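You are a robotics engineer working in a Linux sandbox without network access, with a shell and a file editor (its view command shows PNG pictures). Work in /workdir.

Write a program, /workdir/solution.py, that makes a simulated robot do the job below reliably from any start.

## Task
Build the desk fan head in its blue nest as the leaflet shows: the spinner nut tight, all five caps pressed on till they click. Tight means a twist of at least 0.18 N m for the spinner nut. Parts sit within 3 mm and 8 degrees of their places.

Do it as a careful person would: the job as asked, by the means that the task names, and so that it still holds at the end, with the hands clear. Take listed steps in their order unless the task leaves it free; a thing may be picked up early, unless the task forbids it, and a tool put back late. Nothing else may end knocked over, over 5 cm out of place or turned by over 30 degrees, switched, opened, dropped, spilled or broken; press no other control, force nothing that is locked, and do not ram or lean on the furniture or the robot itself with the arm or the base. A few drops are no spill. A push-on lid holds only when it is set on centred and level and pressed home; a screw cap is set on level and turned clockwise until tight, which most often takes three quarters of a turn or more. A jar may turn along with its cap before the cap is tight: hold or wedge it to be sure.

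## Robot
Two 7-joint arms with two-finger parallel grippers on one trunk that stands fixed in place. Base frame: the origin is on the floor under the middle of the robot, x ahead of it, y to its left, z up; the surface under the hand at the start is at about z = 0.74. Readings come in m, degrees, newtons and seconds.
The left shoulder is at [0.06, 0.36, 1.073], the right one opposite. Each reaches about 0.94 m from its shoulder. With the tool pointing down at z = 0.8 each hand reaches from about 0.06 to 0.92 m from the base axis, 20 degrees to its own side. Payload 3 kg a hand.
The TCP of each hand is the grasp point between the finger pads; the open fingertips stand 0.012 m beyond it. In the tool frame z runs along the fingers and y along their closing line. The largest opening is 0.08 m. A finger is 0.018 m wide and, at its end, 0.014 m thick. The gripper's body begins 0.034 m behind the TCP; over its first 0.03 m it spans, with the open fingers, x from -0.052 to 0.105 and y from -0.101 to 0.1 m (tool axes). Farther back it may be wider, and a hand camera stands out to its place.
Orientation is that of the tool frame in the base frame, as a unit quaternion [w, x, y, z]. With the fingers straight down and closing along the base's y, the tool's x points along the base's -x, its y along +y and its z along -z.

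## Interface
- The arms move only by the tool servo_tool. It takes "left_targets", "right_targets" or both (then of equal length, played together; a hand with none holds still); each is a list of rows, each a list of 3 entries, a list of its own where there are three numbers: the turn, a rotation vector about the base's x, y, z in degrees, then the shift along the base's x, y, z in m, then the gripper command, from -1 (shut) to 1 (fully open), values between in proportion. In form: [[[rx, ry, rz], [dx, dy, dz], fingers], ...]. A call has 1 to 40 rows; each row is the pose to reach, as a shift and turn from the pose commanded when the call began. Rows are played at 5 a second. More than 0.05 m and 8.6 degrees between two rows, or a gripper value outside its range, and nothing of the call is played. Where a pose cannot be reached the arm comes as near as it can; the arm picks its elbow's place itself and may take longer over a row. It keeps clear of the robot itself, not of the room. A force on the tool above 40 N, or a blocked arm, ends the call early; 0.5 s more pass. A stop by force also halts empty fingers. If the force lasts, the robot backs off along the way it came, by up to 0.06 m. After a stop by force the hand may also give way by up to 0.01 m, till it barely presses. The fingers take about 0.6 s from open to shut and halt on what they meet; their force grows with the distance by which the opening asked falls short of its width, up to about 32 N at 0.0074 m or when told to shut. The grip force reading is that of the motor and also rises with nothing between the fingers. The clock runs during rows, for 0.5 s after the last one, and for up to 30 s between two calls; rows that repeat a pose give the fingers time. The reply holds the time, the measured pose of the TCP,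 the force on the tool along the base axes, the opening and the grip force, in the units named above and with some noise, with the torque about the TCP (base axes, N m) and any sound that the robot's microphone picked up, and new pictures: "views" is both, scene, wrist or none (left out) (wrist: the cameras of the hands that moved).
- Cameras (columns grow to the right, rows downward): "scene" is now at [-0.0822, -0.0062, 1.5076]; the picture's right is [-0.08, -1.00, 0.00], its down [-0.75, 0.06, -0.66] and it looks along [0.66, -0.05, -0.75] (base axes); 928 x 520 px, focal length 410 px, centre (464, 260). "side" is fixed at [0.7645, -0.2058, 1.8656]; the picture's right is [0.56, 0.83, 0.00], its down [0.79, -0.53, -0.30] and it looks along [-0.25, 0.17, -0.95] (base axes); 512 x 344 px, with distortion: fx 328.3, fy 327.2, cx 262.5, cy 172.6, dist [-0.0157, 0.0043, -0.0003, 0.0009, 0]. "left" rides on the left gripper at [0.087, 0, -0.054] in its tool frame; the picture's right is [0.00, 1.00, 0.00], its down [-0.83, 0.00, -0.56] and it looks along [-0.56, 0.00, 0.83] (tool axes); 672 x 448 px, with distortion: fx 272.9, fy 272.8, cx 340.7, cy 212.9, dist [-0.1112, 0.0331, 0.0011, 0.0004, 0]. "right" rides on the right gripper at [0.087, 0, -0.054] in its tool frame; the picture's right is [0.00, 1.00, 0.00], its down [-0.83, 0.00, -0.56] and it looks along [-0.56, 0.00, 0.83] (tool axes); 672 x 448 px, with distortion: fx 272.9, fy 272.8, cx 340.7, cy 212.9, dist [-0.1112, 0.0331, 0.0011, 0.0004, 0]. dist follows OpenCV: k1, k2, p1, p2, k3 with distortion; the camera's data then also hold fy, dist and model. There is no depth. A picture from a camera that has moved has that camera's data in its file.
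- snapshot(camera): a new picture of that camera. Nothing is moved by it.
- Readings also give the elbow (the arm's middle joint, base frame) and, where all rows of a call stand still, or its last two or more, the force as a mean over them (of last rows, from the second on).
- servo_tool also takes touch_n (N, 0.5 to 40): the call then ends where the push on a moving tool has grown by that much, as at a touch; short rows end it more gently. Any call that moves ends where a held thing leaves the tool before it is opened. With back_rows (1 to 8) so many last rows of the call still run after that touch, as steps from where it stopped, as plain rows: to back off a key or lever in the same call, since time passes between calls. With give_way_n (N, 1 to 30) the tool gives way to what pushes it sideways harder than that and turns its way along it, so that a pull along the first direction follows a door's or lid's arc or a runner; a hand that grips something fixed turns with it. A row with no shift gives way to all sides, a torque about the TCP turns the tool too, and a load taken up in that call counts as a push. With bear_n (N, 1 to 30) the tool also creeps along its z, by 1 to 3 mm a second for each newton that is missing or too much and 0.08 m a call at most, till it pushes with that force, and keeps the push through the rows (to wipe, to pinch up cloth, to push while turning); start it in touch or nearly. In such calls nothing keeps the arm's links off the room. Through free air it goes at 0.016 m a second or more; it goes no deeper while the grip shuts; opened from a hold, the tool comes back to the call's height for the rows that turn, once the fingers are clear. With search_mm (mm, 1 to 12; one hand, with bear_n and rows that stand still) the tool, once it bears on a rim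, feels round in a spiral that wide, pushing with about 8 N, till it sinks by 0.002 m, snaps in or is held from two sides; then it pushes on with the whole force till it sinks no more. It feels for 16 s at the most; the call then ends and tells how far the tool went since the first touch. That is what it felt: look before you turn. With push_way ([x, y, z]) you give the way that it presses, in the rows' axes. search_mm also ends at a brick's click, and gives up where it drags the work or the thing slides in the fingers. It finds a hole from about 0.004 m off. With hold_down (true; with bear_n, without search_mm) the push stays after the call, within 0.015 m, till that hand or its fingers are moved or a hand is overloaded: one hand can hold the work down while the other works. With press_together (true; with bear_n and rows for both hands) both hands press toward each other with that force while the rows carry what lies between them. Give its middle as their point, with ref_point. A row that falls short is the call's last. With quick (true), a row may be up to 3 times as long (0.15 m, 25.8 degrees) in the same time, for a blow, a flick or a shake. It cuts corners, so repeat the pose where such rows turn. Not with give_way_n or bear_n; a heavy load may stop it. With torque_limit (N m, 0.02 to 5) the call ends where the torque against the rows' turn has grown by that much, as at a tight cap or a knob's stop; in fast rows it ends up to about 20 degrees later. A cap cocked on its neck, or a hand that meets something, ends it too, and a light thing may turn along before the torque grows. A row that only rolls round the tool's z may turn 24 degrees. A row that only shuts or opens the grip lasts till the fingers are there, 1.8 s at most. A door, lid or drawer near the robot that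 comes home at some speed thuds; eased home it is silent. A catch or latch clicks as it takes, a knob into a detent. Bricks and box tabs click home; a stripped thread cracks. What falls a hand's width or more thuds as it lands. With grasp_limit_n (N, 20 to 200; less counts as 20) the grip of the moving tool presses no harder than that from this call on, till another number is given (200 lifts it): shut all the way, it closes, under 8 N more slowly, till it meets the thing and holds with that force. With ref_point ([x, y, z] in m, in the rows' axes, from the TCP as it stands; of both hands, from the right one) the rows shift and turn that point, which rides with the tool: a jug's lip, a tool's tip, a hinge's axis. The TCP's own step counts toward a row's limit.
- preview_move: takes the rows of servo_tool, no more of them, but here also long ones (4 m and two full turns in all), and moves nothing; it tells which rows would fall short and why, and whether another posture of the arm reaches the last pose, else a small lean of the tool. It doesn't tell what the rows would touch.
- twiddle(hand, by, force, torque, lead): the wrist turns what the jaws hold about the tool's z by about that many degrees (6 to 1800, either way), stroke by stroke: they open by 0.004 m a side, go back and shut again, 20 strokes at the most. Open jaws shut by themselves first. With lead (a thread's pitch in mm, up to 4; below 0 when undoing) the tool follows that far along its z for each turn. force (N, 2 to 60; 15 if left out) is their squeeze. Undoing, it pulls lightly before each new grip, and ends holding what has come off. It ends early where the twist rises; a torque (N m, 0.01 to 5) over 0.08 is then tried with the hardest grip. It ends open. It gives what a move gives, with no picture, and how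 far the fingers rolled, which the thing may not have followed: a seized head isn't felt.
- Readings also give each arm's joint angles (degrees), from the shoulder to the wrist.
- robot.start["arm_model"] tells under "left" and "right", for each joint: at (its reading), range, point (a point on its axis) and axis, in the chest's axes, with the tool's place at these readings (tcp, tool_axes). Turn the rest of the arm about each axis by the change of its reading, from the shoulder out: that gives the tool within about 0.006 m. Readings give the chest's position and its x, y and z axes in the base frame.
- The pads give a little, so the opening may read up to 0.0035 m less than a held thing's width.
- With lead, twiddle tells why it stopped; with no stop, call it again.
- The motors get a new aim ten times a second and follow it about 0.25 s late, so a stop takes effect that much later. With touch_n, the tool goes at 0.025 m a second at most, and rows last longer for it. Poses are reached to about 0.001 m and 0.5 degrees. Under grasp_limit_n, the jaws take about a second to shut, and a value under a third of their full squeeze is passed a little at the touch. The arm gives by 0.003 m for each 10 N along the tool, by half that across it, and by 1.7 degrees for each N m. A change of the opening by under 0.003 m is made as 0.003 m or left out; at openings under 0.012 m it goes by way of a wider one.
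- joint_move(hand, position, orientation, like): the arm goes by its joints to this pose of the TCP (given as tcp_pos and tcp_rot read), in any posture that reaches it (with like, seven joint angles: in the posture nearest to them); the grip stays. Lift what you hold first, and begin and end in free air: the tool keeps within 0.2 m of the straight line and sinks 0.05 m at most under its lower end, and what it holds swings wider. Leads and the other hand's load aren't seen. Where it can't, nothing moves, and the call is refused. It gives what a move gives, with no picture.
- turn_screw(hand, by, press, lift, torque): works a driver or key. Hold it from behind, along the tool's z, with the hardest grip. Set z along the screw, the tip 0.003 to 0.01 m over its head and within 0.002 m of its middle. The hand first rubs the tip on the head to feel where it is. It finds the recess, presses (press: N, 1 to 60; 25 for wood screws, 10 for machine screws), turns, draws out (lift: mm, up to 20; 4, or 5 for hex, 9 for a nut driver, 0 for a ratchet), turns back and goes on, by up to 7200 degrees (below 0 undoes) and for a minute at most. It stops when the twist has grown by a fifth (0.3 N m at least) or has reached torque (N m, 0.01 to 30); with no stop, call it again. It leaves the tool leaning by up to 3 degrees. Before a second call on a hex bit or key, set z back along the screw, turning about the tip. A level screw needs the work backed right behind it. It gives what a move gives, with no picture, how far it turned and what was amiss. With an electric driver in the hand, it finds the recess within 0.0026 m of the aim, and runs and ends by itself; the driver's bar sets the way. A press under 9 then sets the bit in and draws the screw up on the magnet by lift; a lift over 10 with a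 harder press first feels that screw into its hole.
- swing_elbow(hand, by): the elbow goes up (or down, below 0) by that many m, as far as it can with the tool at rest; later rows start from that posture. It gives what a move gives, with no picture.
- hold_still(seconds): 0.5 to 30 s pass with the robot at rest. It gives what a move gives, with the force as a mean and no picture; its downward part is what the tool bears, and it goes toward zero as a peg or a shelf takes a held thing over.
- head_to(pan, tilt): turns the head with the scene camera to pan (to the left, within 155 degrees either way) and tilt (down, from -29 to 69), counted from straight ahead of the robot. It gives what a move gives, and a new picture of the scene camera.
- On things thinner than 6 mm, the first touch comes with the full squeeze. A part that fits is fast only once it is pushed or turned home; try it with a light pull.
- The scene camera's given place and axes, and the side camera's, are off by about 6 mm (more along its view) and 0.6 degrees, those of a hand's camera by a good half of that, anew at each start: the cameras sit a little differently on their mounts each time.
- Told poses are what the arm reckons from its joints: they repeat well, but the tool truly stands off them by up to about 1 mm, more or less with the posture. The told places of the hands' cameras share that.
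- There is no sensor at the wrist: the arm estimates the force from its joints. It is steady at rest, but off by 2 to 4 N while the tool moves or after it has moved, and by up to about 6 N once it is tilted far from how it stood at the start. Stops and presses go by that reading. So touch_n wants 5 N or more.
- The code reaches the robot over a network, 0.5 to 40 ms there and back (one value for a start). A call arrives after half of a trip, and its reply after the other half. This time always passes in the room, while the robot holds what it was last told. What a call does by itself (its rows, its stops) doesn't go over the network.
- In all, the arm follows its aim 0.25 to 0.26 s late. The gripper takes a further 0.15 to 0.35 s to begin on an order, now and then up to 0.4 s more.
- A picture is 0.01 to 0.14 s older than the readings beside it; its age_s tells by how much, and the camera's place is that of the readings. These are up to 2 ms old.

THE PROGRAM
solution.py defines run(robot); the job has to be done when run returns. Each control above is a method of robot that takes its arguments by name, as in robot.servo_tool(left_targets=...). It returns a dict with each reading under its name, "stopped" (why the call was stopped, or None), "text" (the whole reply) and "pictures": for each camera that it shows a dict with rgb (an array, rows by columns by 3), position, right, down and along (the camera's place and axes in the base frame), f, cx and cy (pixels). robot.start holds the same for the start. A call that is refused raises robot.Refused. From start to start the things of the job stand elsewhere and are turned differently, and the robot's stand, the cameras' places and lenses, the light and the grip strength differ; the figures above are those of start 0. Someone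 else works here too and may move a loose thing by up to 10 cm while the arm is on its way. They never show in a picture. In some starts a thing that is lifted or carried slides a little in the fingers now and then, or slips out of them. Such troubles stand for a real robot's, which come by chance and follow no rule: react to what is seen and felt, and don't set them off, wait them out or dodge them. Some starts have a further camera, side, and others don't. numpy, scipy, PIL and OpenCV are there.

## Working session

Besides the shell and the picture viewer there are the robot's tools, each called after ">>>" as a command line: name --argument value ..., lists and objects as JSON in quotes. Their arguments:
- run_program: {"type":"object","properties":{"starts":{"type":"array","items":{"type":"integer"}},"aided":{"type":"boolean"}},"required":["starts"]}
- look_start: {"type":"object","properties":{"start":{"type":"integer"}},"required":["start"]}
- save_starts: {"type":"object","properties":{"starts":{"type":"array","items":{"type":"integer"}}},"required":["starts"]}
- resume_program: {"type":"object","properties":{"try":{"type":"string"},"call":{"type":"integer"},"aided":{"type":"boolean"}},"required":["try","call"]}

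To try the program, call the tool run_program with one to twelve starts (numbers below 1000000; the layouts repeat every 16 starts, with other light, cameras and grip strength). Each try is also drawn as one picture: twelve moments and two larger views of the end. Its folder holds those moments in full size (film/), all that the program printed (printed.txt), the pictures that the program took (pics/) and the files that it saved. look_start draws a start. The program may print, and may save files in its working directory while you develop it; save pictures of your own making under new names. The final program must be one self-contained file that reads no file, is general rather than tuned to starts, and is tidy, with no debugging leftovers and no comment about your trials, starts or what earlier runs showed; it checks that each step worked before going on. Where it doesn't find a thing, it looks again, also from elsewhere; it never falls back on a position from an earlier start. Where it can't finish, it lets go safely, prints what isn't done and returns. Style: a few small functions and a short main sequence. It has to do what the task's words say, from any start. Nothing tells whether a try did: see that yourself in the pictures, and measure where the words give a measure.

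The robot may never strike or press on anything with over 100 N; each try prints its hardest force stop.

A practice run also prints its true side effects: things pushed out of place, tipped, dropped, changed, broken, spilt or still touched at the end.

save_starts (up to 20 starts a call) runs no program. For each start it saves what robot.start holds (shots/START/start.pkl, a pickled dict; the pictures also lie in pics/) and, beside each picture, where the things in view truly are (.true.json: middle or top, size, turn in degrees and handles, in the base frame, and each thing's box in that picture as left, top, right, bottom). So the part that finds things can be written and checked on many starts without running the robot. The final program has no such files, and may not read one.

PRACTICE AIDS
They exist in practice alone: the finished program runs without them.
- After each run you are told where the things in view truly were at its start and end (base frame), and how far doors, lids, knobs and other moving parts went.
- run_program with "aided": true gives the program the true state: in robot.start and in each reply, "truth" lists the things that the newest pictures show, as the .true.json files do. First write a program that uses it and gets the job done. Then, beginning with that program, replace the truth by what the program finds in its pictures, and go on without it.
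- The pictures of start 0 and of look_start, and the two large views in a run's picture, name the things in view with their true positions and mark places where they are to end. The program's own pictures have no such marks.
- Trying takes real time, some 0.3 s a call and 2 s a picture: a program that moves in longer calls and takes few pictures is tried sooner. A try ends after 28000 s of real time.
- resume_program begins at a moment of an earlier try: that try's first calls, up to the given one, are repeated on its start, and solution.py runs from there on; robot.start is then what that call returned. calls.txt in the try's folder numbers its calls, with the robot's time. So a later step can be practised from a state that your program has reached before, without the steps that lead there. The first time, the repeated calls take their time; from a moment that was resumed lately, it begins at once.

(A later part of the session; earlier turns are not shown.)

>>> run_program --starts '[76,77,78,79,80,81,82,83,84,85,86,87]' --aided true

```text
start 76: the program ran to its end; ended at 2191 s after 1246 calls; force stops 0; side effects: none; picture: runs/060_start76/film.png
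truly, at the start (base frame, m): spacer ring middle [0.846, -0.241, 0.744], turned 132.0 degrees; impeller hub middle [0.903, -0.139, 0.746], turned -74.0 degrees; fan blade middle [0.646, 0.444, 0.748], turned -5.0 degrees; fan blade middle [0.743, 0.378, 0.748], turned -95.0 degrees; fan blade middle [0.621, 0.215, 0.769], turned 0.0 degrees; fan blade middle [0.715, 0.246, 0.748], turned 70.0 degrees; fan blade middle [0.721, 0.077, 0.748], turned 64.0 degrees; fan blade middle [0.654, 0.077, 0.756], turned 107.0 degrees; clamp disc middle [0.749, -0.558, 0.744], turned 20.0 degrees; rim ring middle [0.868, 0.19, 0.755], turned -174.0 degrees; wire front guard middle [0.843, -0.381, 0.759], turned 6.0 degrees; spinner nut middle [0.627, -0.523, 0.748], turned -71.0 degrees; stud cap middle [0.61, -0.162, 0.747], turned -94.0 degrees; stud cap middle [0.747, 0.149, 0.747], turned 64.0 degrees; stud cap middle [0.697, -0.341, 0.747], turned -70.0 degrees; stud cap middle [0.638, -0.004, 0.747], turned 134.0 degrees
truly, at the end (base frame, m): spacer ring middle [0.755, -0.07, 0.802], turned -89.0 degrees; impeller hub middle [0.755, -0.071, 0.813], turned 150.0 degrees; fan blade middle [0.793, -0.049, 0.826], turned 30.0 degrees; fan blade middle [0.792, -0.092, 0.826], turned -31.0 degrees; fan blade middle [0.718, -0.049, 0.826], turned 150.0 degrees; fan blade middle [0.755, -0.027, 0.826], turned 90.0 degrees; fan blade middle [0.717, -0.092, 0.826], turned -150.0 degrees; fan blade middle [0.755, -0.114, 0.826], turned -90.0 degrees; clamp disc middle [0.755, -0.07, 0.837], turned -107.0 degrees; rim ring middle [0.755, -0.07, 0.829], turned -180.0 degrees; wire front guard middle [0.755, -0.07, 0.863], turned 90.0 degrees; spinner nut middle [0.755, -0.07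, 0.85], turned -129.0 degrees; stud cap middle [0.819, -0.134, 0.855], turned 29.0 degrees; stud cap middle [0.819, -0.006, 0.855], turned 120.0 degrees; stud cap middle [0.691, -0.007, 0.855], turned -30.0 degrees; stud cap middle [0.691, -0.135, 0.855], turned -136.0 degrees
the fingers did not get hold of the blade
the stud cap is not where it was
the fan head is built

start 77: the program ran to its end; ended at 1655 s after 945 calls; force stops 0; side effects: none; picture: runs/060_start77/film.png
truly, at the start (base frame, m): spacer ring middle [0.587, -0.021, 0.744], turned 34.0 degrees; impeller hub middle [0.5, -0.322, 0.746], turned 65.0 degrees; fan blade middle [0.584, 0.05, 0.748], turned 84.0 degrees; fan blade middle [0.679, 0.225, 0.748], turned 56.0 degrees; fan blade middle [0.521, 0.066, 0.769], turned 0.0 degrees; fan blade middle [0.521, 0.016, 0.769], turned 0.0 degrees; fan blade middle [0.521, -0.034, 0.769], turned 0.0 degrees; fan blade middle [0.501, -0.221, 0.748], turned -150.0 degrees; clamp disc middle [0.583, -0.545, 0.744], turned 79.0 degrees; rim ring middle [0.753, 0.012, 0.755], turned 127.0 degrees; wire front guard middle [0.757, -0.486, 0.759], turned 124.0 degrees; spinner nut middle [0.456, -0.094, 0.748], turned -68.0 degrees; stud cap middle [0.451, 0.053, 0.747], turned -33.0 degrees; stud cap middle [0.712, -0.337, 0.747], turned -116.0 degrees; stud cap middle [0.444, -0.014, 0.747], turned 60.0 degrees; stud cap middle [0.526, -0.154, 0.747], turned -64.0 degrees
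truly, at the end (base frame, m): spacer ring middle [0.655, -0.22, 0.802], turned 48.0 degrees; impeller hub middle [0.655, -0.22, 0.813], turned 29.0 degrees; fan blade middle [0.655, -0.264, 0.826], turned -91.0 degrees; fan blade middle [0.692, -0.199, 0.826], turned 29.0 degrees; fan blade middle [0.655, -0.177, 0.826], turned 90.0 degrees; fan blade middle [0.692, -0.242, 0.826], turned -31.0 degrees; fan blade middle [0.617, -0.198, 0.826], turned 150.0 degrees; fan blade middle [0.617, -0.242, 0.826], turned -150.0 degrees; clamp disc middle [0.655, -0.22, 0.837], turned 17.0 degrees; rim ring middle [0.654, -0.22, 0.829], turned 90.0 degrees; wire front guard middle [0.655, -0.22, 0.863], turned 0.0 degrees; spinner nut middle [0.655, -0.22, 0.85], turned -9.0 degrees; stud cap middle [0.591, -0.284, 0.855], turned 38.0 degrees; stud cap middle [0.719, -0.156, 0.855], turned 166.0 degrees; stud cap middle [0.591, -0.156, 0.855], turned 46.0 degrees; stud cap middle [0.719, -0.284, 0.855], turned 117.0 degrees
the fan head is built

start 78: the program ran to its end; ended at 1965 s after 1119 calls; force stops 0; side effects: none; picture: runs/060_start78/film.png
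truly, at the start (base frame, m): spacer ring middle [0.672, -0.229, 0.744], turned 151.0 degrees; impeller hub middle [0.686, -0.384, 0.746], turned -167.0 degrees; fan blade middle [0.728, 0.358, 0.748], turned -141.0 degrees; fan blade middle [0.67, 0.267, 0.752], turned -143.0 degrees; fan blade middle [0.564, 0.304, 0.755], turned -63.0 degrees; fan blade middle [0.621, 0.166, 0.769], turned 0.0 degrees; fan blade middle [0.608, -0.119, 0.748], turned 134.0 degrees; fan blade middle [0.61, 0.048, 0.76], turned 86.0 degrees; clamp disc middle [0.714, -0.515, 0.744], turned -49.0 degrees; rim ring middle [0.865, 0.164, 0.755], turned -127.0 degrees; wire front guard middle [0.854, -0.336, 0.759], turned 0.0 degrees; spinner nut middle [0.598, -0.327, 0.748], turned 118.0 degrees; stud cap middle [0.685, 0.13, 0.747], turned 127.0 degrees; stud cap middle [0.73, -0.195, 0.747], turned -46.0 degrees; stud cap middle [0.638, -0.177, 0.747], turned 138.0 degrees; stud cap middle [0.712, 0.096, 0.747], turned -178.0 degrees
truly, at the end (base frame, m): spacer ring middle [0.755, -0.07, 0.802], turned -149.0 degrees; impeller hub middle [0.755, -0.07, 0.813], turned -150.0 degrees; fan blade middle [0.755, -0.027, 0.826], turned 90.0 degrees; fan blade middle [0.793, -0.048, 0.826], turned 30.0 degrees; fan blade middle [0.793, -0.091, 0.826], turned -30.0 degrees; fan blade middle [0.717, -0.049, 0.826], turned 151.0 degrees; fan blade middle [0.756, -0.113, 0.826], turned -90.0 degrees; fan blade middle [0.717, -0.092, 0.826], turned -150.0 degrees; clamp disc middle [0.755, -0.07, 0.837], turned -172.0 degrees; rim ring middle [0.755, -0.07, 0.829], turned -89.0 degrees; wire front guard middle [0.755, -0.07, 0.863], turned 1.0 degrees; spinner nut middle [0.755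, -0.07, 0.85], turned -84.0 degrees; stud cap middle [0.69, -0.007, 0.855], turned 74.0 degrees; stud cap middle [0.818, -0.005, 0.855], turned -75.0 degrees; stud cap middle [0.692, -0.135, 0.855], turned 109.0 degrees; stud cap middle [0.82, -0.133, 0.855], turned -177.0 degrees
the fan head is built

start 79: the program ran to its end; ended at 2419 s after 1354 calls; force stops 0; side effects: none; picture: runs/060_start79/film.png
truly, at the start (base frame, m): spacer ring middle [0.566, -0.015, 0.744], turned -170.0 degrees; impeller hub middle [0.767, -0.185, 0.746], turned -137.0 degrees; fan blade middle [0.397, 0.125, 0.747], turned 107.0 degrees; fan blade middle [0.57, 0.1, 0.748], turned 65.0 degrees; fan blade middle [0.564, 0.309, 0.748], turned 30.0 degrees; fan blade middle [0.46, 0.318, 0.748], turned -109.0 degrees; fan blade middle [0.424, -0.064, 0.748], turned -88.0 degrees; fan blade middle [0.696, -0.007, 0.748], turned -28.0 degrees; clamp disc middle [0.454, -0.432, 0.744], turned 9.0 degrees; rim ring middle [0.724, 0.119, 0.755], turned 89.0 degrees; wire front guard middle [0.697, -0.516, 0.759], turned 64.0 degrees; spinner nut middle [0.456, -0.151, 0.748], turned -146.0 degrees; stud cap middle [0.742, -0.328, 0.747], turned 39.0 degrees; stud cap middle [0.77, -0.286, 0.747], turned 17.0 degrees; stud cap middle [0.692, -0.35, 0.747], turned -7.0 degrees; stud cap middle [0.409, -0.345, 0.747], turned 24.0 degrees
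truly, at the end (base frame, m): spacer ring middle [0.605, -0.17, 0.802], turned -102.0 degrees; impeller hub middle [0.605, -0.17, 0.813], turned 95.0 degrees; fan blade middle [0.601, -0.127, 0.826], turned 96.0 degrees; fan blade middle [0.566, -0.152, 0.826], turned 155.0 degrees; fan blade middle [0.64, -0.145, 0.826], turned 35.0 degrees; fan blade middle [0.609, -0.213, 0.826], turned -85.0 degrees; fan blade middle [0.57, -0.195, 0.826], turned -145.0 degrees; fan blade middle [0.644, -0.188, 0.826], turned -25.0 degrees; clamp disc middle [0.605, -0.17, 0.837], turned -174.0 degrees; rim ring middle [0.605, -0.17, 0.829], turned 91.0 degrees; wire front guard middle [0.605, -0.169, 0.863], turned -89.0 degrees; spinner nut middle [0.605, -0.17, 0.85], turned 9.0 degrees; stud cap middle [0.67, -0.233, 0.855], turned -156.0 degrees; stud cap middle [0.54, -0.107, 0.855], turned 152.0 degrees; stud cap middle [0.668, -0.105, 0.855], turned 68.0 degrees; stud cap middle [0.542, -0.235, 0.855], turned -35.0 degrees
the blade has slipped out of the fingers
the fingers did not get hold of the blade
the blade has slipped out of the fingers
the fan head is built

start 80: the program ran to its end; ended at 1726 s after 976 calls; force stops 0; side effects: none; picture: runs/060_start80/film.png
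truly, at the start (base frame, m): spacer ring middle [0.434, -0.072, 0.744], turned -28.0 degrees; impeller hub middle [0.46, -0.312, 0.746], turned 11.0 degrees; fan blade middle [0.483, 0.357, 0.752], turned -51.0 degrees; fan blade middle [0.471, 0.265, 0.769], turned 0.0 degrees; fan blade middle [0.471, 0.215, 0.769], turned 0.0 degrees; fan blade middle [0.471, 0.165, 0.769], turned 0.0 degrees; fan blade middle [0.471, 0.115, 0.769], turned 0.0 degrees; fan blade middle [0.512, -0.211, 0.748], turned 132.0 degrees; clamp disc middle [0.484, -0.549, 0.744], turned -75.0 degrees; rim ring middle [0.705, 0.139, 0.755], turned -102.0 degrees; wire front guard middle [0.685, -0.282, 0.759], turned 89.0 degrees; spinner nut middle [0.468, -0.382, 0.748], turned -65.0 degrees; stud cap middle [0.548, 0.099, 0.747], turned -74.0 degrees; stud cap middle [0.404, -0.192, 0.747], turned 44.0 degrees; stud cap middle [0.484, -0.1, 0.747], turned 122.0 degrees; stud cap middle [0.56, -0.311, 0.747], turned 62.0 degrees
truly, at the end (base frame, m): spacer ring middle [0.605, -0.07, 0.802], turned -106.0 degrees; impeller hub middle [0.605, -0.07, 0.813], turned -90.0 degrees; fan blade middle [0.642, -0.048, 0.826], turned 30.0 degrees; fan blade middle [0.605, -0.027, 0.826], turned 90.0 degrees; fan blade middle [0.642, -0.091, 0.826], turned -30.0 degrees; fan blade middle [0.567, -0.092, 0.826], turned -150.0 degrees; fan blade middle [0.567, -0.048, 0.826], turned 150.0 degrees; fan blade middle [0.605, -0.113, 0.826], turned -90.0 degrees; clamp disc middle [0.605, -0.07, 0.837], turned -136.0 degrees; rim ring middle [0.605, -0.07, 0.829], turned -180.0 degrees; wire front guard middle [0.605, -0.07, 0.863], turned 91.0 degrees; spinner nut middle [0.605, -0.07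, 0.85], turned 50.0 degrees; stud cap middle [0.668, -0.005, 0.855], turned 18.0 degrees; stud cap middle [0.54, -0.006, 0.855], turned -21.0 degrees; stud cap middle [0.669, -0.133, 0.855], turned -103.0 degrees; stud cap middle [0.542, -0.134, 0.855], turned -177.0 degrees
the spacer is not where it was
the fan head is built

start 81: the program ran to its end; ended at 3412 s after 1914 calls; force stops 0; side effects: none; picture: runs/060_start81/film.png
truly, at the start (base frame, m): spacer ring middle [0.635, -0.235, 0.744], turned 126.0 degrees; impeller hub middle [0.752, -0.407, 0.746], turned 137.0 degrees; fan blade middle [0.621, 0.215, 0.769], turned 0.0 degrees; fan blade middle [0.715, 0.306, 0.748], turned -159.0 degrees; fan blade middle [0.546, -0.054, 0.746], turned 115.0 degrees; fan blade middle [0.685, 0.11, 0.748], turned -69.0 degrees; fan blade middle [0.705, 0.213, 0.748], turned 178.0 degrees; fan blade middle [0.745, -0.039, 0.748], turned -66.0 degrees; clamp disc middle [0.815, -0.603, 0.744], turned 159.0 degrees; rim ring middle [0.86, 0.105, 0.755], turned -93.0 degrees; wire front guard middle [0.909, -0.371, 0.759], turned -94.0 degrees; spinner nut middle [0.654, -0.66, 0.748], turned -158.0 degrees; stud cap middle [0.64, -0.15, 0.747], turned -42.0 degrees; stud cap middle [0.887, -0.171, 0.747], turned -71.0 degrees; stud cap middle [0.587, -0.178, 0.747], turned -46.0 degrees; stud cap middle [0.581, -0.363, 0.747], turned -15.0 degrees
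truly, at the end (base frame, m): spacer ring middle [0.748, -0.545, 0.794], turned 108.0 degrees; impeller hub middle [0.747, -0.545, 0.805], turned -27.0 degrees; fan blade middle [0.783, -0.521, 0.818], turned 33.0 degrees; fan blade middle [0.709, -0.525, 0.818], turned 153.0 degrees; fan blade middle [0.745, -0.502, 0.818], turned 93.0 degrees; fan blade middle [0.711, -0.569, 0.818], turned -147.0 degrees; fan blade middle [0.749, -0.588, 0.818], turned -87.0 degrees; fan blade middle [0.786, -0.564, 0.818], turned -27.0 degrees; clamp disc middle [0.747, -0.545, 0.829], turned 96.0 degrees; rim ring middle [0.747, -0.544, 0.821], turned -90.0 degrees; wire front guard middle [0.747, -0.545, 0.855], turned 1.0 degrees; spinner nut middle [0.747, -0.545, 0.842], turned 128.0 degrees; stud cap middle [0.812, -0.608, 0.847], turned 97.0 degrees; stud cap middle [0.682, -0.481, 0.847], turned -104.0 degrees; stud cap middle [0.684, -0.609, 0.847], turned -150.0 degrees; centre cap middle [0.641, -0.415, 0.745], turned -172.0 degrees
the blade is not as it was in the fingers
the ring is not where it was
the guard has slipped out of the fingers
the guard has slipped out of the fingers
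the stud cap has slipped out of the fingers
the stud cap has slipped out of the fingers
no stud cap can be taken
the back is not where it was
the back is not to be seen
the back is not to be seen
the back is not to be seen
the back is not to be seen
the back is not where it was
the back is not where it was
the back is not where it was
the back is not to be seen
the back is not to be seen
the back is not to be seen
the back is not to be seen
not done: back, spacer, hub, blade, blade, blade, blade, blade, blade, disc, nut, ring, guard, stud cap, stud cap, stud cap, stud cap, centre cap

start 82: the program ran to its end; ended at 1791 s after 1010 calls; force stops 0; side effects: none; picture: runs/060_start82/film.png
truly, at the start (base frame, m): spacer ring middle [0.556, -0.15, 0.744], turned -115.0 degrees; impeller hub middle [0.597, -0.374, 0.746], turned 89.0 degrees; fan blade middle [0.626, 0.227, 0.752], turned -164.0 degrees; fan blade middle [0.571, 0.165, 0.769], turned 0.0 degrees; fan blade middle [0.532, 0.312, 0.748], turned -102.0 degrees; fan blade middle [0.646, 0.167, 0.748], turned 71.0 degrees; fan blade middle [0.563, -0.318, 0.748], turned 180.0 degrees; fan blade middle [0.571, -0.035, 0.769], turned 0.0 degrees; clamp disc middle [0.735, -0.545, 0.744], turned 107.0 degrees; rim ring middle [0.781, 0.077, 0.755], turned 93.0 degrees; wire front guard middle [0.784, -0.376, 0.759], turned 92.0 degrees; spinner nut middle [0.507, -0.006, 0.748], turned -59.0 degrees; stud cap middle [0.636, -0.303, 0.747], turned 43.0 degrees; stud cap middle [0.523, -0.197, 0.747], turned -140.0 degrees; stud cap middle [0.56, -0.455, 0.747], turned -122.0 degrees; stud cap middle [0.574, -0.105, 0.747], turned 33.0 degrees
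truly, at the end (base frame, m): spacer ring middle [0.704, -0.17, 0.802], turned -147.0 degrees; impeller hub middle [0.705, -0.17, 0.813], turned -90.0 degrees; fan blade middle [0.705, -0.213, 0.826], turned -91.0 degrees; fan blade middle [0.667, -0.149, 0.826], turned 150.0 degrees; fan blade middle [0.705, -0.127, 0.826], turned 91.0 degrees; fan blade middle [0.667, -0.192, 0.826], turned -150.0 degrees; fan blade middle [0.742, -0.148, 0.826], turned 30.0 degrees; fan blade middle [0.743, -0.191, 0.826], turned -30.0 degrees; clamp disc middle [0.705, -0.17, 0.837], turned -80.0 degrees; rim ring middle [0.705, -0.171, 0.829], turned 91.0 degrees; wire front guard middle [0.705, -0.17, 0.863], turned -89.0 degrees; spinner nut middle [0.705, -0.17, 0.85], turned 24.0 degrees; stud cap middle [0.64, -0.107, 0.855], turned 129.0 degrees; stud cap middle [0.642, -0.235, 0.855], turned -111.0 degrees; stud cap middle [0.769, -0.234, 0.855], turned 28.0 degrees; stud cap middle [0.768, -0.106, 0.855], turned 115.0 degrees
the spacer is not where it was
the fan head is built

start 83: the program ran to its end; ended at 2007 s after 1119 calls; force stops 0; side effects: none; picture: runs/060_start83/film.png
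truly, at the start (base frame, m): spacer ring middle [0.444, -0.475, 0.744], turned 142.0 degrees; impeller hub middle [0.469, -0.392, 0.746], turned -30.0 degrees; fan blade middle [0.453, 0.27, 0.75], turned -144.0 degrees; fan blade middle [0.419, -0.062, 0.748], turned 109.0 degrees; fan blade middle [0.471, 0.116, 0.769], turned 0.0 degrees; fan blade middle [0.471, 0.066, 0.769], turned 0.0 degrees; fan blade middle [0.657, 0.252, 0.748], turned 58.0 degrees; fan blade middle [0.468, -0.22, 0.748], turned -95.0 degrees; clamp disc middle [0.512, -0.538, 0.744], turned -172.0 degrees; rim ring middle [0.697, 0.04, 0.755], turned 170.0 degrees; wire front guard middle [0.714, -0.394, 0.759], turned -101.0 degrees; spinner nut middle [0.565, -0.402, 0.748], turned 70.0 degrees; stud cap middle [0.53, 0.088, 0.747], turned -50.0 degrees; stud cap middle [0.586, -0.335, 0.747], turned 172.0 degrees; stud cap middle [0.762, -0.194, 0.747], turned 176.0 degrees; stud cap middle [0.456, -0.525, 0.747], turned 94.0 degrees
truly, at the end (base frame, m): spacer ring middle [0.605, -0.169, 0.802], turned 141.0 degrees; impeller hub middle [0.605, -0.17, 0.813], turned -31.0 degrees; fan blade middle [0.567, -0.191, 0.826], turned -151.0 degrees; fan blade middle [0.643, -0.148, 0.826], turned 30.0 degrees; fan blade middle [0.642, -0.192, 0.826], turned -31.0 degrees; fan blade middle [0.568, -0.148, 0.826], turned 150.0 degrees; fan blade middle [0.605, -0.126, 0.826], turned 89.0 degrees; fan blade middle [0.604, -0.213, 0.826], turned -91.0 degrees; clamp disc middle [0.605, -0.17, 0.837], turned -66.0 degrees; rim ring middle [0.604, -0.17, 0.829], turned -90.0 degrees; wire front guard middle [0.604, -0.169, 0.863], turned -90.0 degrees; spinner nut middle [0.605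, -0.17, 0.85], turned -41.0 degrees; stud cap middle [0.541, -0.234, 0.855], turned 157.0 degrees; stud cap middle [0.541, -0.106, 0.855], turned 67.0 degrees; stud cap middle [0.669, -0.106, 0.855], turned 43.0 degrees; stud cap middle [0.669, -0.234, 0.855], turned -103.0 degrees
the stud cap has gone past its seat
the fan head is built

start 84: the program ran to its end; ended at 3298 s after 1764 calls; force stops 1, the hardest at 40 N; side effects: fh blade0 on the floor; picture: runs/060_start84/film.png
truly, at the start (base frame, m): spacer ring middle [0.597, 0.057, 0.744], turned -155.0 degrees; impeller hub middle [0.592, -0.527, 0.746], turned -142.0 degrees; fan blade middle [0.515, 0.304, 0.751], turned -117.0 degrees; fan blade middle [0.655, 0.359, 0.748], turned -118.0 degrees; fan blade middle [0.466, -0.092, 0.748], turned -95.0 degrees; fan blade middle [0.483, 0.455, 0.748], turned -44.0 degrees; fan blade middle [0.463, 0.129, 0.76], turned 95.0 degrees; fan blade middle [0.608, 0.066, 0.751], turned -37.0 degrees; clamp disc middle [0.418, -0.197, 0.744], turned 66.0 degrees; rim ring middle [0.674, 0.193, 0.755], turned -88.0 degrees; wire front guard middle [0.812, -0.36, 0.759], turned 94.0 degrees; spinner nut middle [0.451, -0.335, 0.748], turned 70.0 degrees; stud cap middle [0.67, -0.193, 0.747], turned -121.0 degrees; stud cap middle [0.49, -0.154, 0.747], turned 18.0 degrees; stud cap middle [0.527, -0.246, 0.747], turned 165.0 degrees; stud cap middle [0.521, -0.206, 0.747], turned -14.0 degrees
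truly, at the end (base frame, m): impeller hub middle [0.605, -0.07, 0.813], turned -89.0 degrees; fan blade middle [-0.084, 0.95, 0.008], turned 17.0 degrees; fan blade middle [0.604, -0.027, 0.826], turned 91.0 degrees; fan blade middle [0.642, -0.048, 0.826], turned 31.0 degrees; fan blade middle [0.568, -0.093, 0.826], turned -149.0 degrees; fan blade middle [0.567, -0.049, 0.826], turned 151.0 degrees; fan blade middle [0.643, -0.091, 0.826], turned -29.0 degrees; clamp disc middle [0.418, -0.197, 0.744], turned 66.0 degrees; rim ring middle [0.674, 0.193, 0.755], turned -88.0 degrees; wire front guard middle [0.812, -0.36, 0.759], turned 94.0 degrees; spinner nut middle [0.451, -0.335, 0.748], turned 70.0 degrees; stud cap middle [0.67, -0.193, 0.747], turned -121.0 degrees; stud cap middle [0.49, -0.154, 0.747], turned 18.0 degrees; stud cap middle [0.527, -0.246, 0.747], turned 165.0 degrees; stud cap middle [0.521, -0.206, 0.747], turned -14.0 degrees; centre cap middle [0.593, -0.397, 0.745], turned -138.0 degrees
the hub is not where it was
the fingers did not get hold of the blade
no blade can be taken
no blade can be taken
no blade can be taken
no blade can be taken
the left hand did not get where it was to go
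no blade can be taken
no blade can be taken
the back does not go in
the back does not go in
the back does not go in
no blade can be taken
no blade can be taken
no blade can be taken
no blade can be taken
not done: blade, disc, nut, ring, guard, stud cap, stud cap, stud cap, stud cap, centre cap

start 85: the program ran to its end; ended at 2083 s after 1216 calls; force stops 0; side effects: none; picture: runs/060_start85/film.png
truly, at the start (base frame, m): spacer ring middle [0.831, -0.278, 0.744], turned -15.0 degrees; impeller hub middle [0.615, -0.323, 0.746], turned -101.0 degrees; fan blade middle [0.713, 0.325, 0.748], turned -96.0 degrees; fan blade middle [0.726, 0.031, 0.748], turned -56.0 degrees; fan blade middle [0.833, 0.021, 0.748], turned 12.0 degrees; fan blade middle [0.553, 0.017, 0.748], turned -83.0 degrees; fan blade middle [0.621, 0.065, 0.769], turned 0.0 degrees; fan blade middle [0.697, -0.299, 0.748], turned 99.0 degrees; clamp disc middle [0.621, -0.608, 0.744], turned 169.0 degrees; rim ring middle [0.789, 0.183, 0.755], turned -178.0 degrees; wire front guard middle [0.837, -0.492, 0.759], turned 42.0 degrees; spinner nut middle [0.879, -0.104, 0.748], turned -83.0 degrees; stud cap middle [0.605, -0.165, 0.747], turned 158.0 degrees; stud cap middle [0.596, -0.253, 0.747], turned -45.0 degrees; stud cap middle [0.561, -0.165, 0.747], turned 2.0 degrees; stud cap middle [0.714, -0.245, 0.747], turned 114.0 degrees
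truly, at the end (base frame, m): spacer ring middle [0.755, -0.121, 0.802], turned 58.0 degrees; impeller hub middle [0.755, -0.12, 0.813], turned -32.0 degrees; fan blade middle [0.717, -0.141, 0.826], turned -152.0 degrees; fan blade middle [0.719, -0.097, 0.826], turned 148.0 degrees; fan blade middle [0.754, -0.164, 0.826], turned -92.0 degrees; fan blade middle [0.757, -0.077, 0.826], turned 88.0 degrees; fan blade middle [0.792, -0.144, 0.826], turned -32.0 degrees; fan blade middle [0.793, -0.1, 0.826], turned 28.0 degrees; clamp disc middle [0.755, -0.12, 0.837], turned -143.0 degrees; rim ring middle [0.755, -0.12, 0.829], turned -90.0 degrees; wire front guard middle [0.755, -0.12, 0.863], turned 90.0 degrees; spinner nut middle [0.755, -0.12, 0.85], turned 115.0 degrees; stud cap middle [0.819, -0.185, 0.855], turned 90.0 degrees; stud cap middle [0.691, -0.056, 0.855], turned 119.0 degrees; stud cap middle [0.691, -0.184, 0.855], turned 32.0 degrees; stud cap middle [0.819, -0.057, 0.855], turned 87.0 degrees
the disc is not where it was
the fan head is built

start 86: the program ran to its end; ended at 2050 s after 1136 calls; force stops 0; side effects: none; picture: runs/060_start86/film.png
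truly, at the start (base frame, m): spacer ring middle [0.798, 0.057, 0.744], turned 112.0 degrees; impeller hub middle [0.474, -0.122, 0.746], turned -5.0 degrees; fan blade middle [0.472, 0.348, 0.754], turned -103.0 degrees; fan blade middle [0.538, 0.284, 0.757], turned -37.0 degrees; fan blade middle [0.513, 0.488, 0.748], turned 117.0 degrees; fan blade middle [0.521, 0.215, 0.769], turned 0.0 degrees; fan blade middle [0.521, 0.165, 0.769], turned 0.0 degrees; fan blade middle [0.506, 0.082, 0.75], turned -10.0 degrees; clamp disc middle [0.519, -0.327, 0.744], turned -114.0 degrees; rim ring middle [0.747, 0.298, 0.755], turned 78.0 degrees; wire front guard middle [0.741, -0.304, 0.759], turned -82.0 degrees; spinner nut middle [0.768, -0.146, 0.748], turned -153.0 degrees; stud cap middle [0.549, -0.132, 0.747], turned 48.0 degrees; stud cap middle [0.587, -0.314, 0.747], turned -123.0 degrees; stud cap middle [0.453, 0.176, 0.747], turned -8.0 degrees; stud cap middle [0.676, -0.182, 0.747], turned -44.0 degrees
truly, at the end (base frame, m): spacer ring middle [0.655, -0.02, 0.802], turned -143.0 degrees; impeller hub middle [0.655, -0.02, 0.813], turned 147.0 degrees; fan blade middle [0.691, -0.044, 0.826], turned -33.0 degrees; fan blade middle [0.657, 0.023, 0.826], turned 87.0 degrees; fan blade middle [0.653, -0.064, 0.826], turned -93.0 degrees; fan blade middle [0.618, 0.003, 0.826], turned 147.0 degrees; fan blade middle [0.693, 0.0, 0.826], turned 27.0 degrees; fan blade middle [0.617, -0.04, 0.826], turned -153.0 degrees; clamp disc middle [0.655, -0.02, 0.837], turned -74.0 degrees; rim ring middle [0.655, -0.02, 0.829], turned 0.0 degrees; wire front guard middle [0.655, -0.02, 0.863], turned -90.0 degrees; spinner nut middle [0.655, -0.02,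 0.85], turned -111.0 degrees; stud cap middle [0.591, -0.084, 0.855], turned 77.0 degrees; stud cap middle [0.719, -0.084, 0.855], turned 14.0 degrees; stud cap middle [0.591, 0.044, 0.855], turned -69.0 degrees; stud cap middle [0.719, 0.044, 0.855], turned -66.0 degrees
the fingers did not get hold of the blade
the fingers did not get hold of the blade
the fan head is built

start 87: the program ran to its end; ended at 2104 s after 1190 calls; force stops 1, the hardest at 40 N; side effects: none; picture: runs/060_start87/film.png
truly, at the start (base frame, m): spacer ring middle [0.485, -0.063, 0.744], turned -121.0 degrees; impeller hub middle [0.515, -0.494, 0.746], turned 0.0 degrees; fan blade middle [0.539, 0.315, 0.748], turned -25.0 degrees; fan blade middle [0.495, 0.459, 0.748], turned 51.0 degrees; fan blade middle [0.4, 0.032, 0.748], turned 108.0 degrees; fan blade middle [0.471, 0.165, 0.769], turned 0.0 degrees; fan blade middle [0.57, 0.099, 0.748], turned -130.0 degrees; fan blade middle [0.78, -0.079, 0.748], turned -134.0 degrees; clamp disc middle [0.503, -0.294, 0.744], turned 98.0 degrees; rim ring middle [0.698, 0.244, 0.755], turned 90.0 degrees; wire front guard middle [0.715, -0.394, 0.759], turned 61.0 degrees; spinner nut middle [0.814, -0.175, 0.748], turned -164.0 degrees; stud cap middle [0.668, -0.21, 0.747], turned 157.0 degrees; stud cap middle [0.473, -0.386, 0.747], turned -4.0 degrees; stud cap middle [0.762, -0.133, 0.747], turned -142.0 degrees; stud cap middle [0.496, -0.237, 0.747], turned -93.0 degrees
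truly, at the end (base frame, m): spacer ring middle [0.605, -0.07, 0.802], turned -180.0 degrees; impeller hub middle [0.605, -0.07, 0.813], turned 150.0 degrees; fan blade middle [0.568, -0.092, 0.826], turned -149.0 degrees; fan blade middle [0.605, -0.113, 0.826], turned -89.0 degrees; fan blade middle [0.643, -0.091, 0.826], turned -29.0 degrees; fan blade middle [0.642, -0.048, 0.826], turned 30.0 degrees; fan blade middle [0.567, -0.049, 0.826], turned 150.0 degrees; fan blade middle [0.605, -0.027, 0.826], turned 90.0 degrees; clamp disc middle [0.605, -0.07, 0.837], turned 78.0 degrees; rim ring middle [0.605, -0.07, 0.829], turned 0.0 degrees; wire front guard middle [0.604, -0.07, 0.863], turned -89.0 degrees; spinner nut middle [0.605, -0.07, 0.85], turned -84.0 degrees; stud cap middle [0.541, -0.134, 0.855], turned 97.0 degrees; stud cap middle [0.669, -0.133, 0.855], turned 132.0 degrees; stud cap middle [0.668, -0.005, 0.855], turned 129.0 degrees; stud cap middle [0.54, -0.006, 0.855], turned -152.0 degrees
the spacer is not where it was
the fingers did not get hold of the blade
the fan head is built
```

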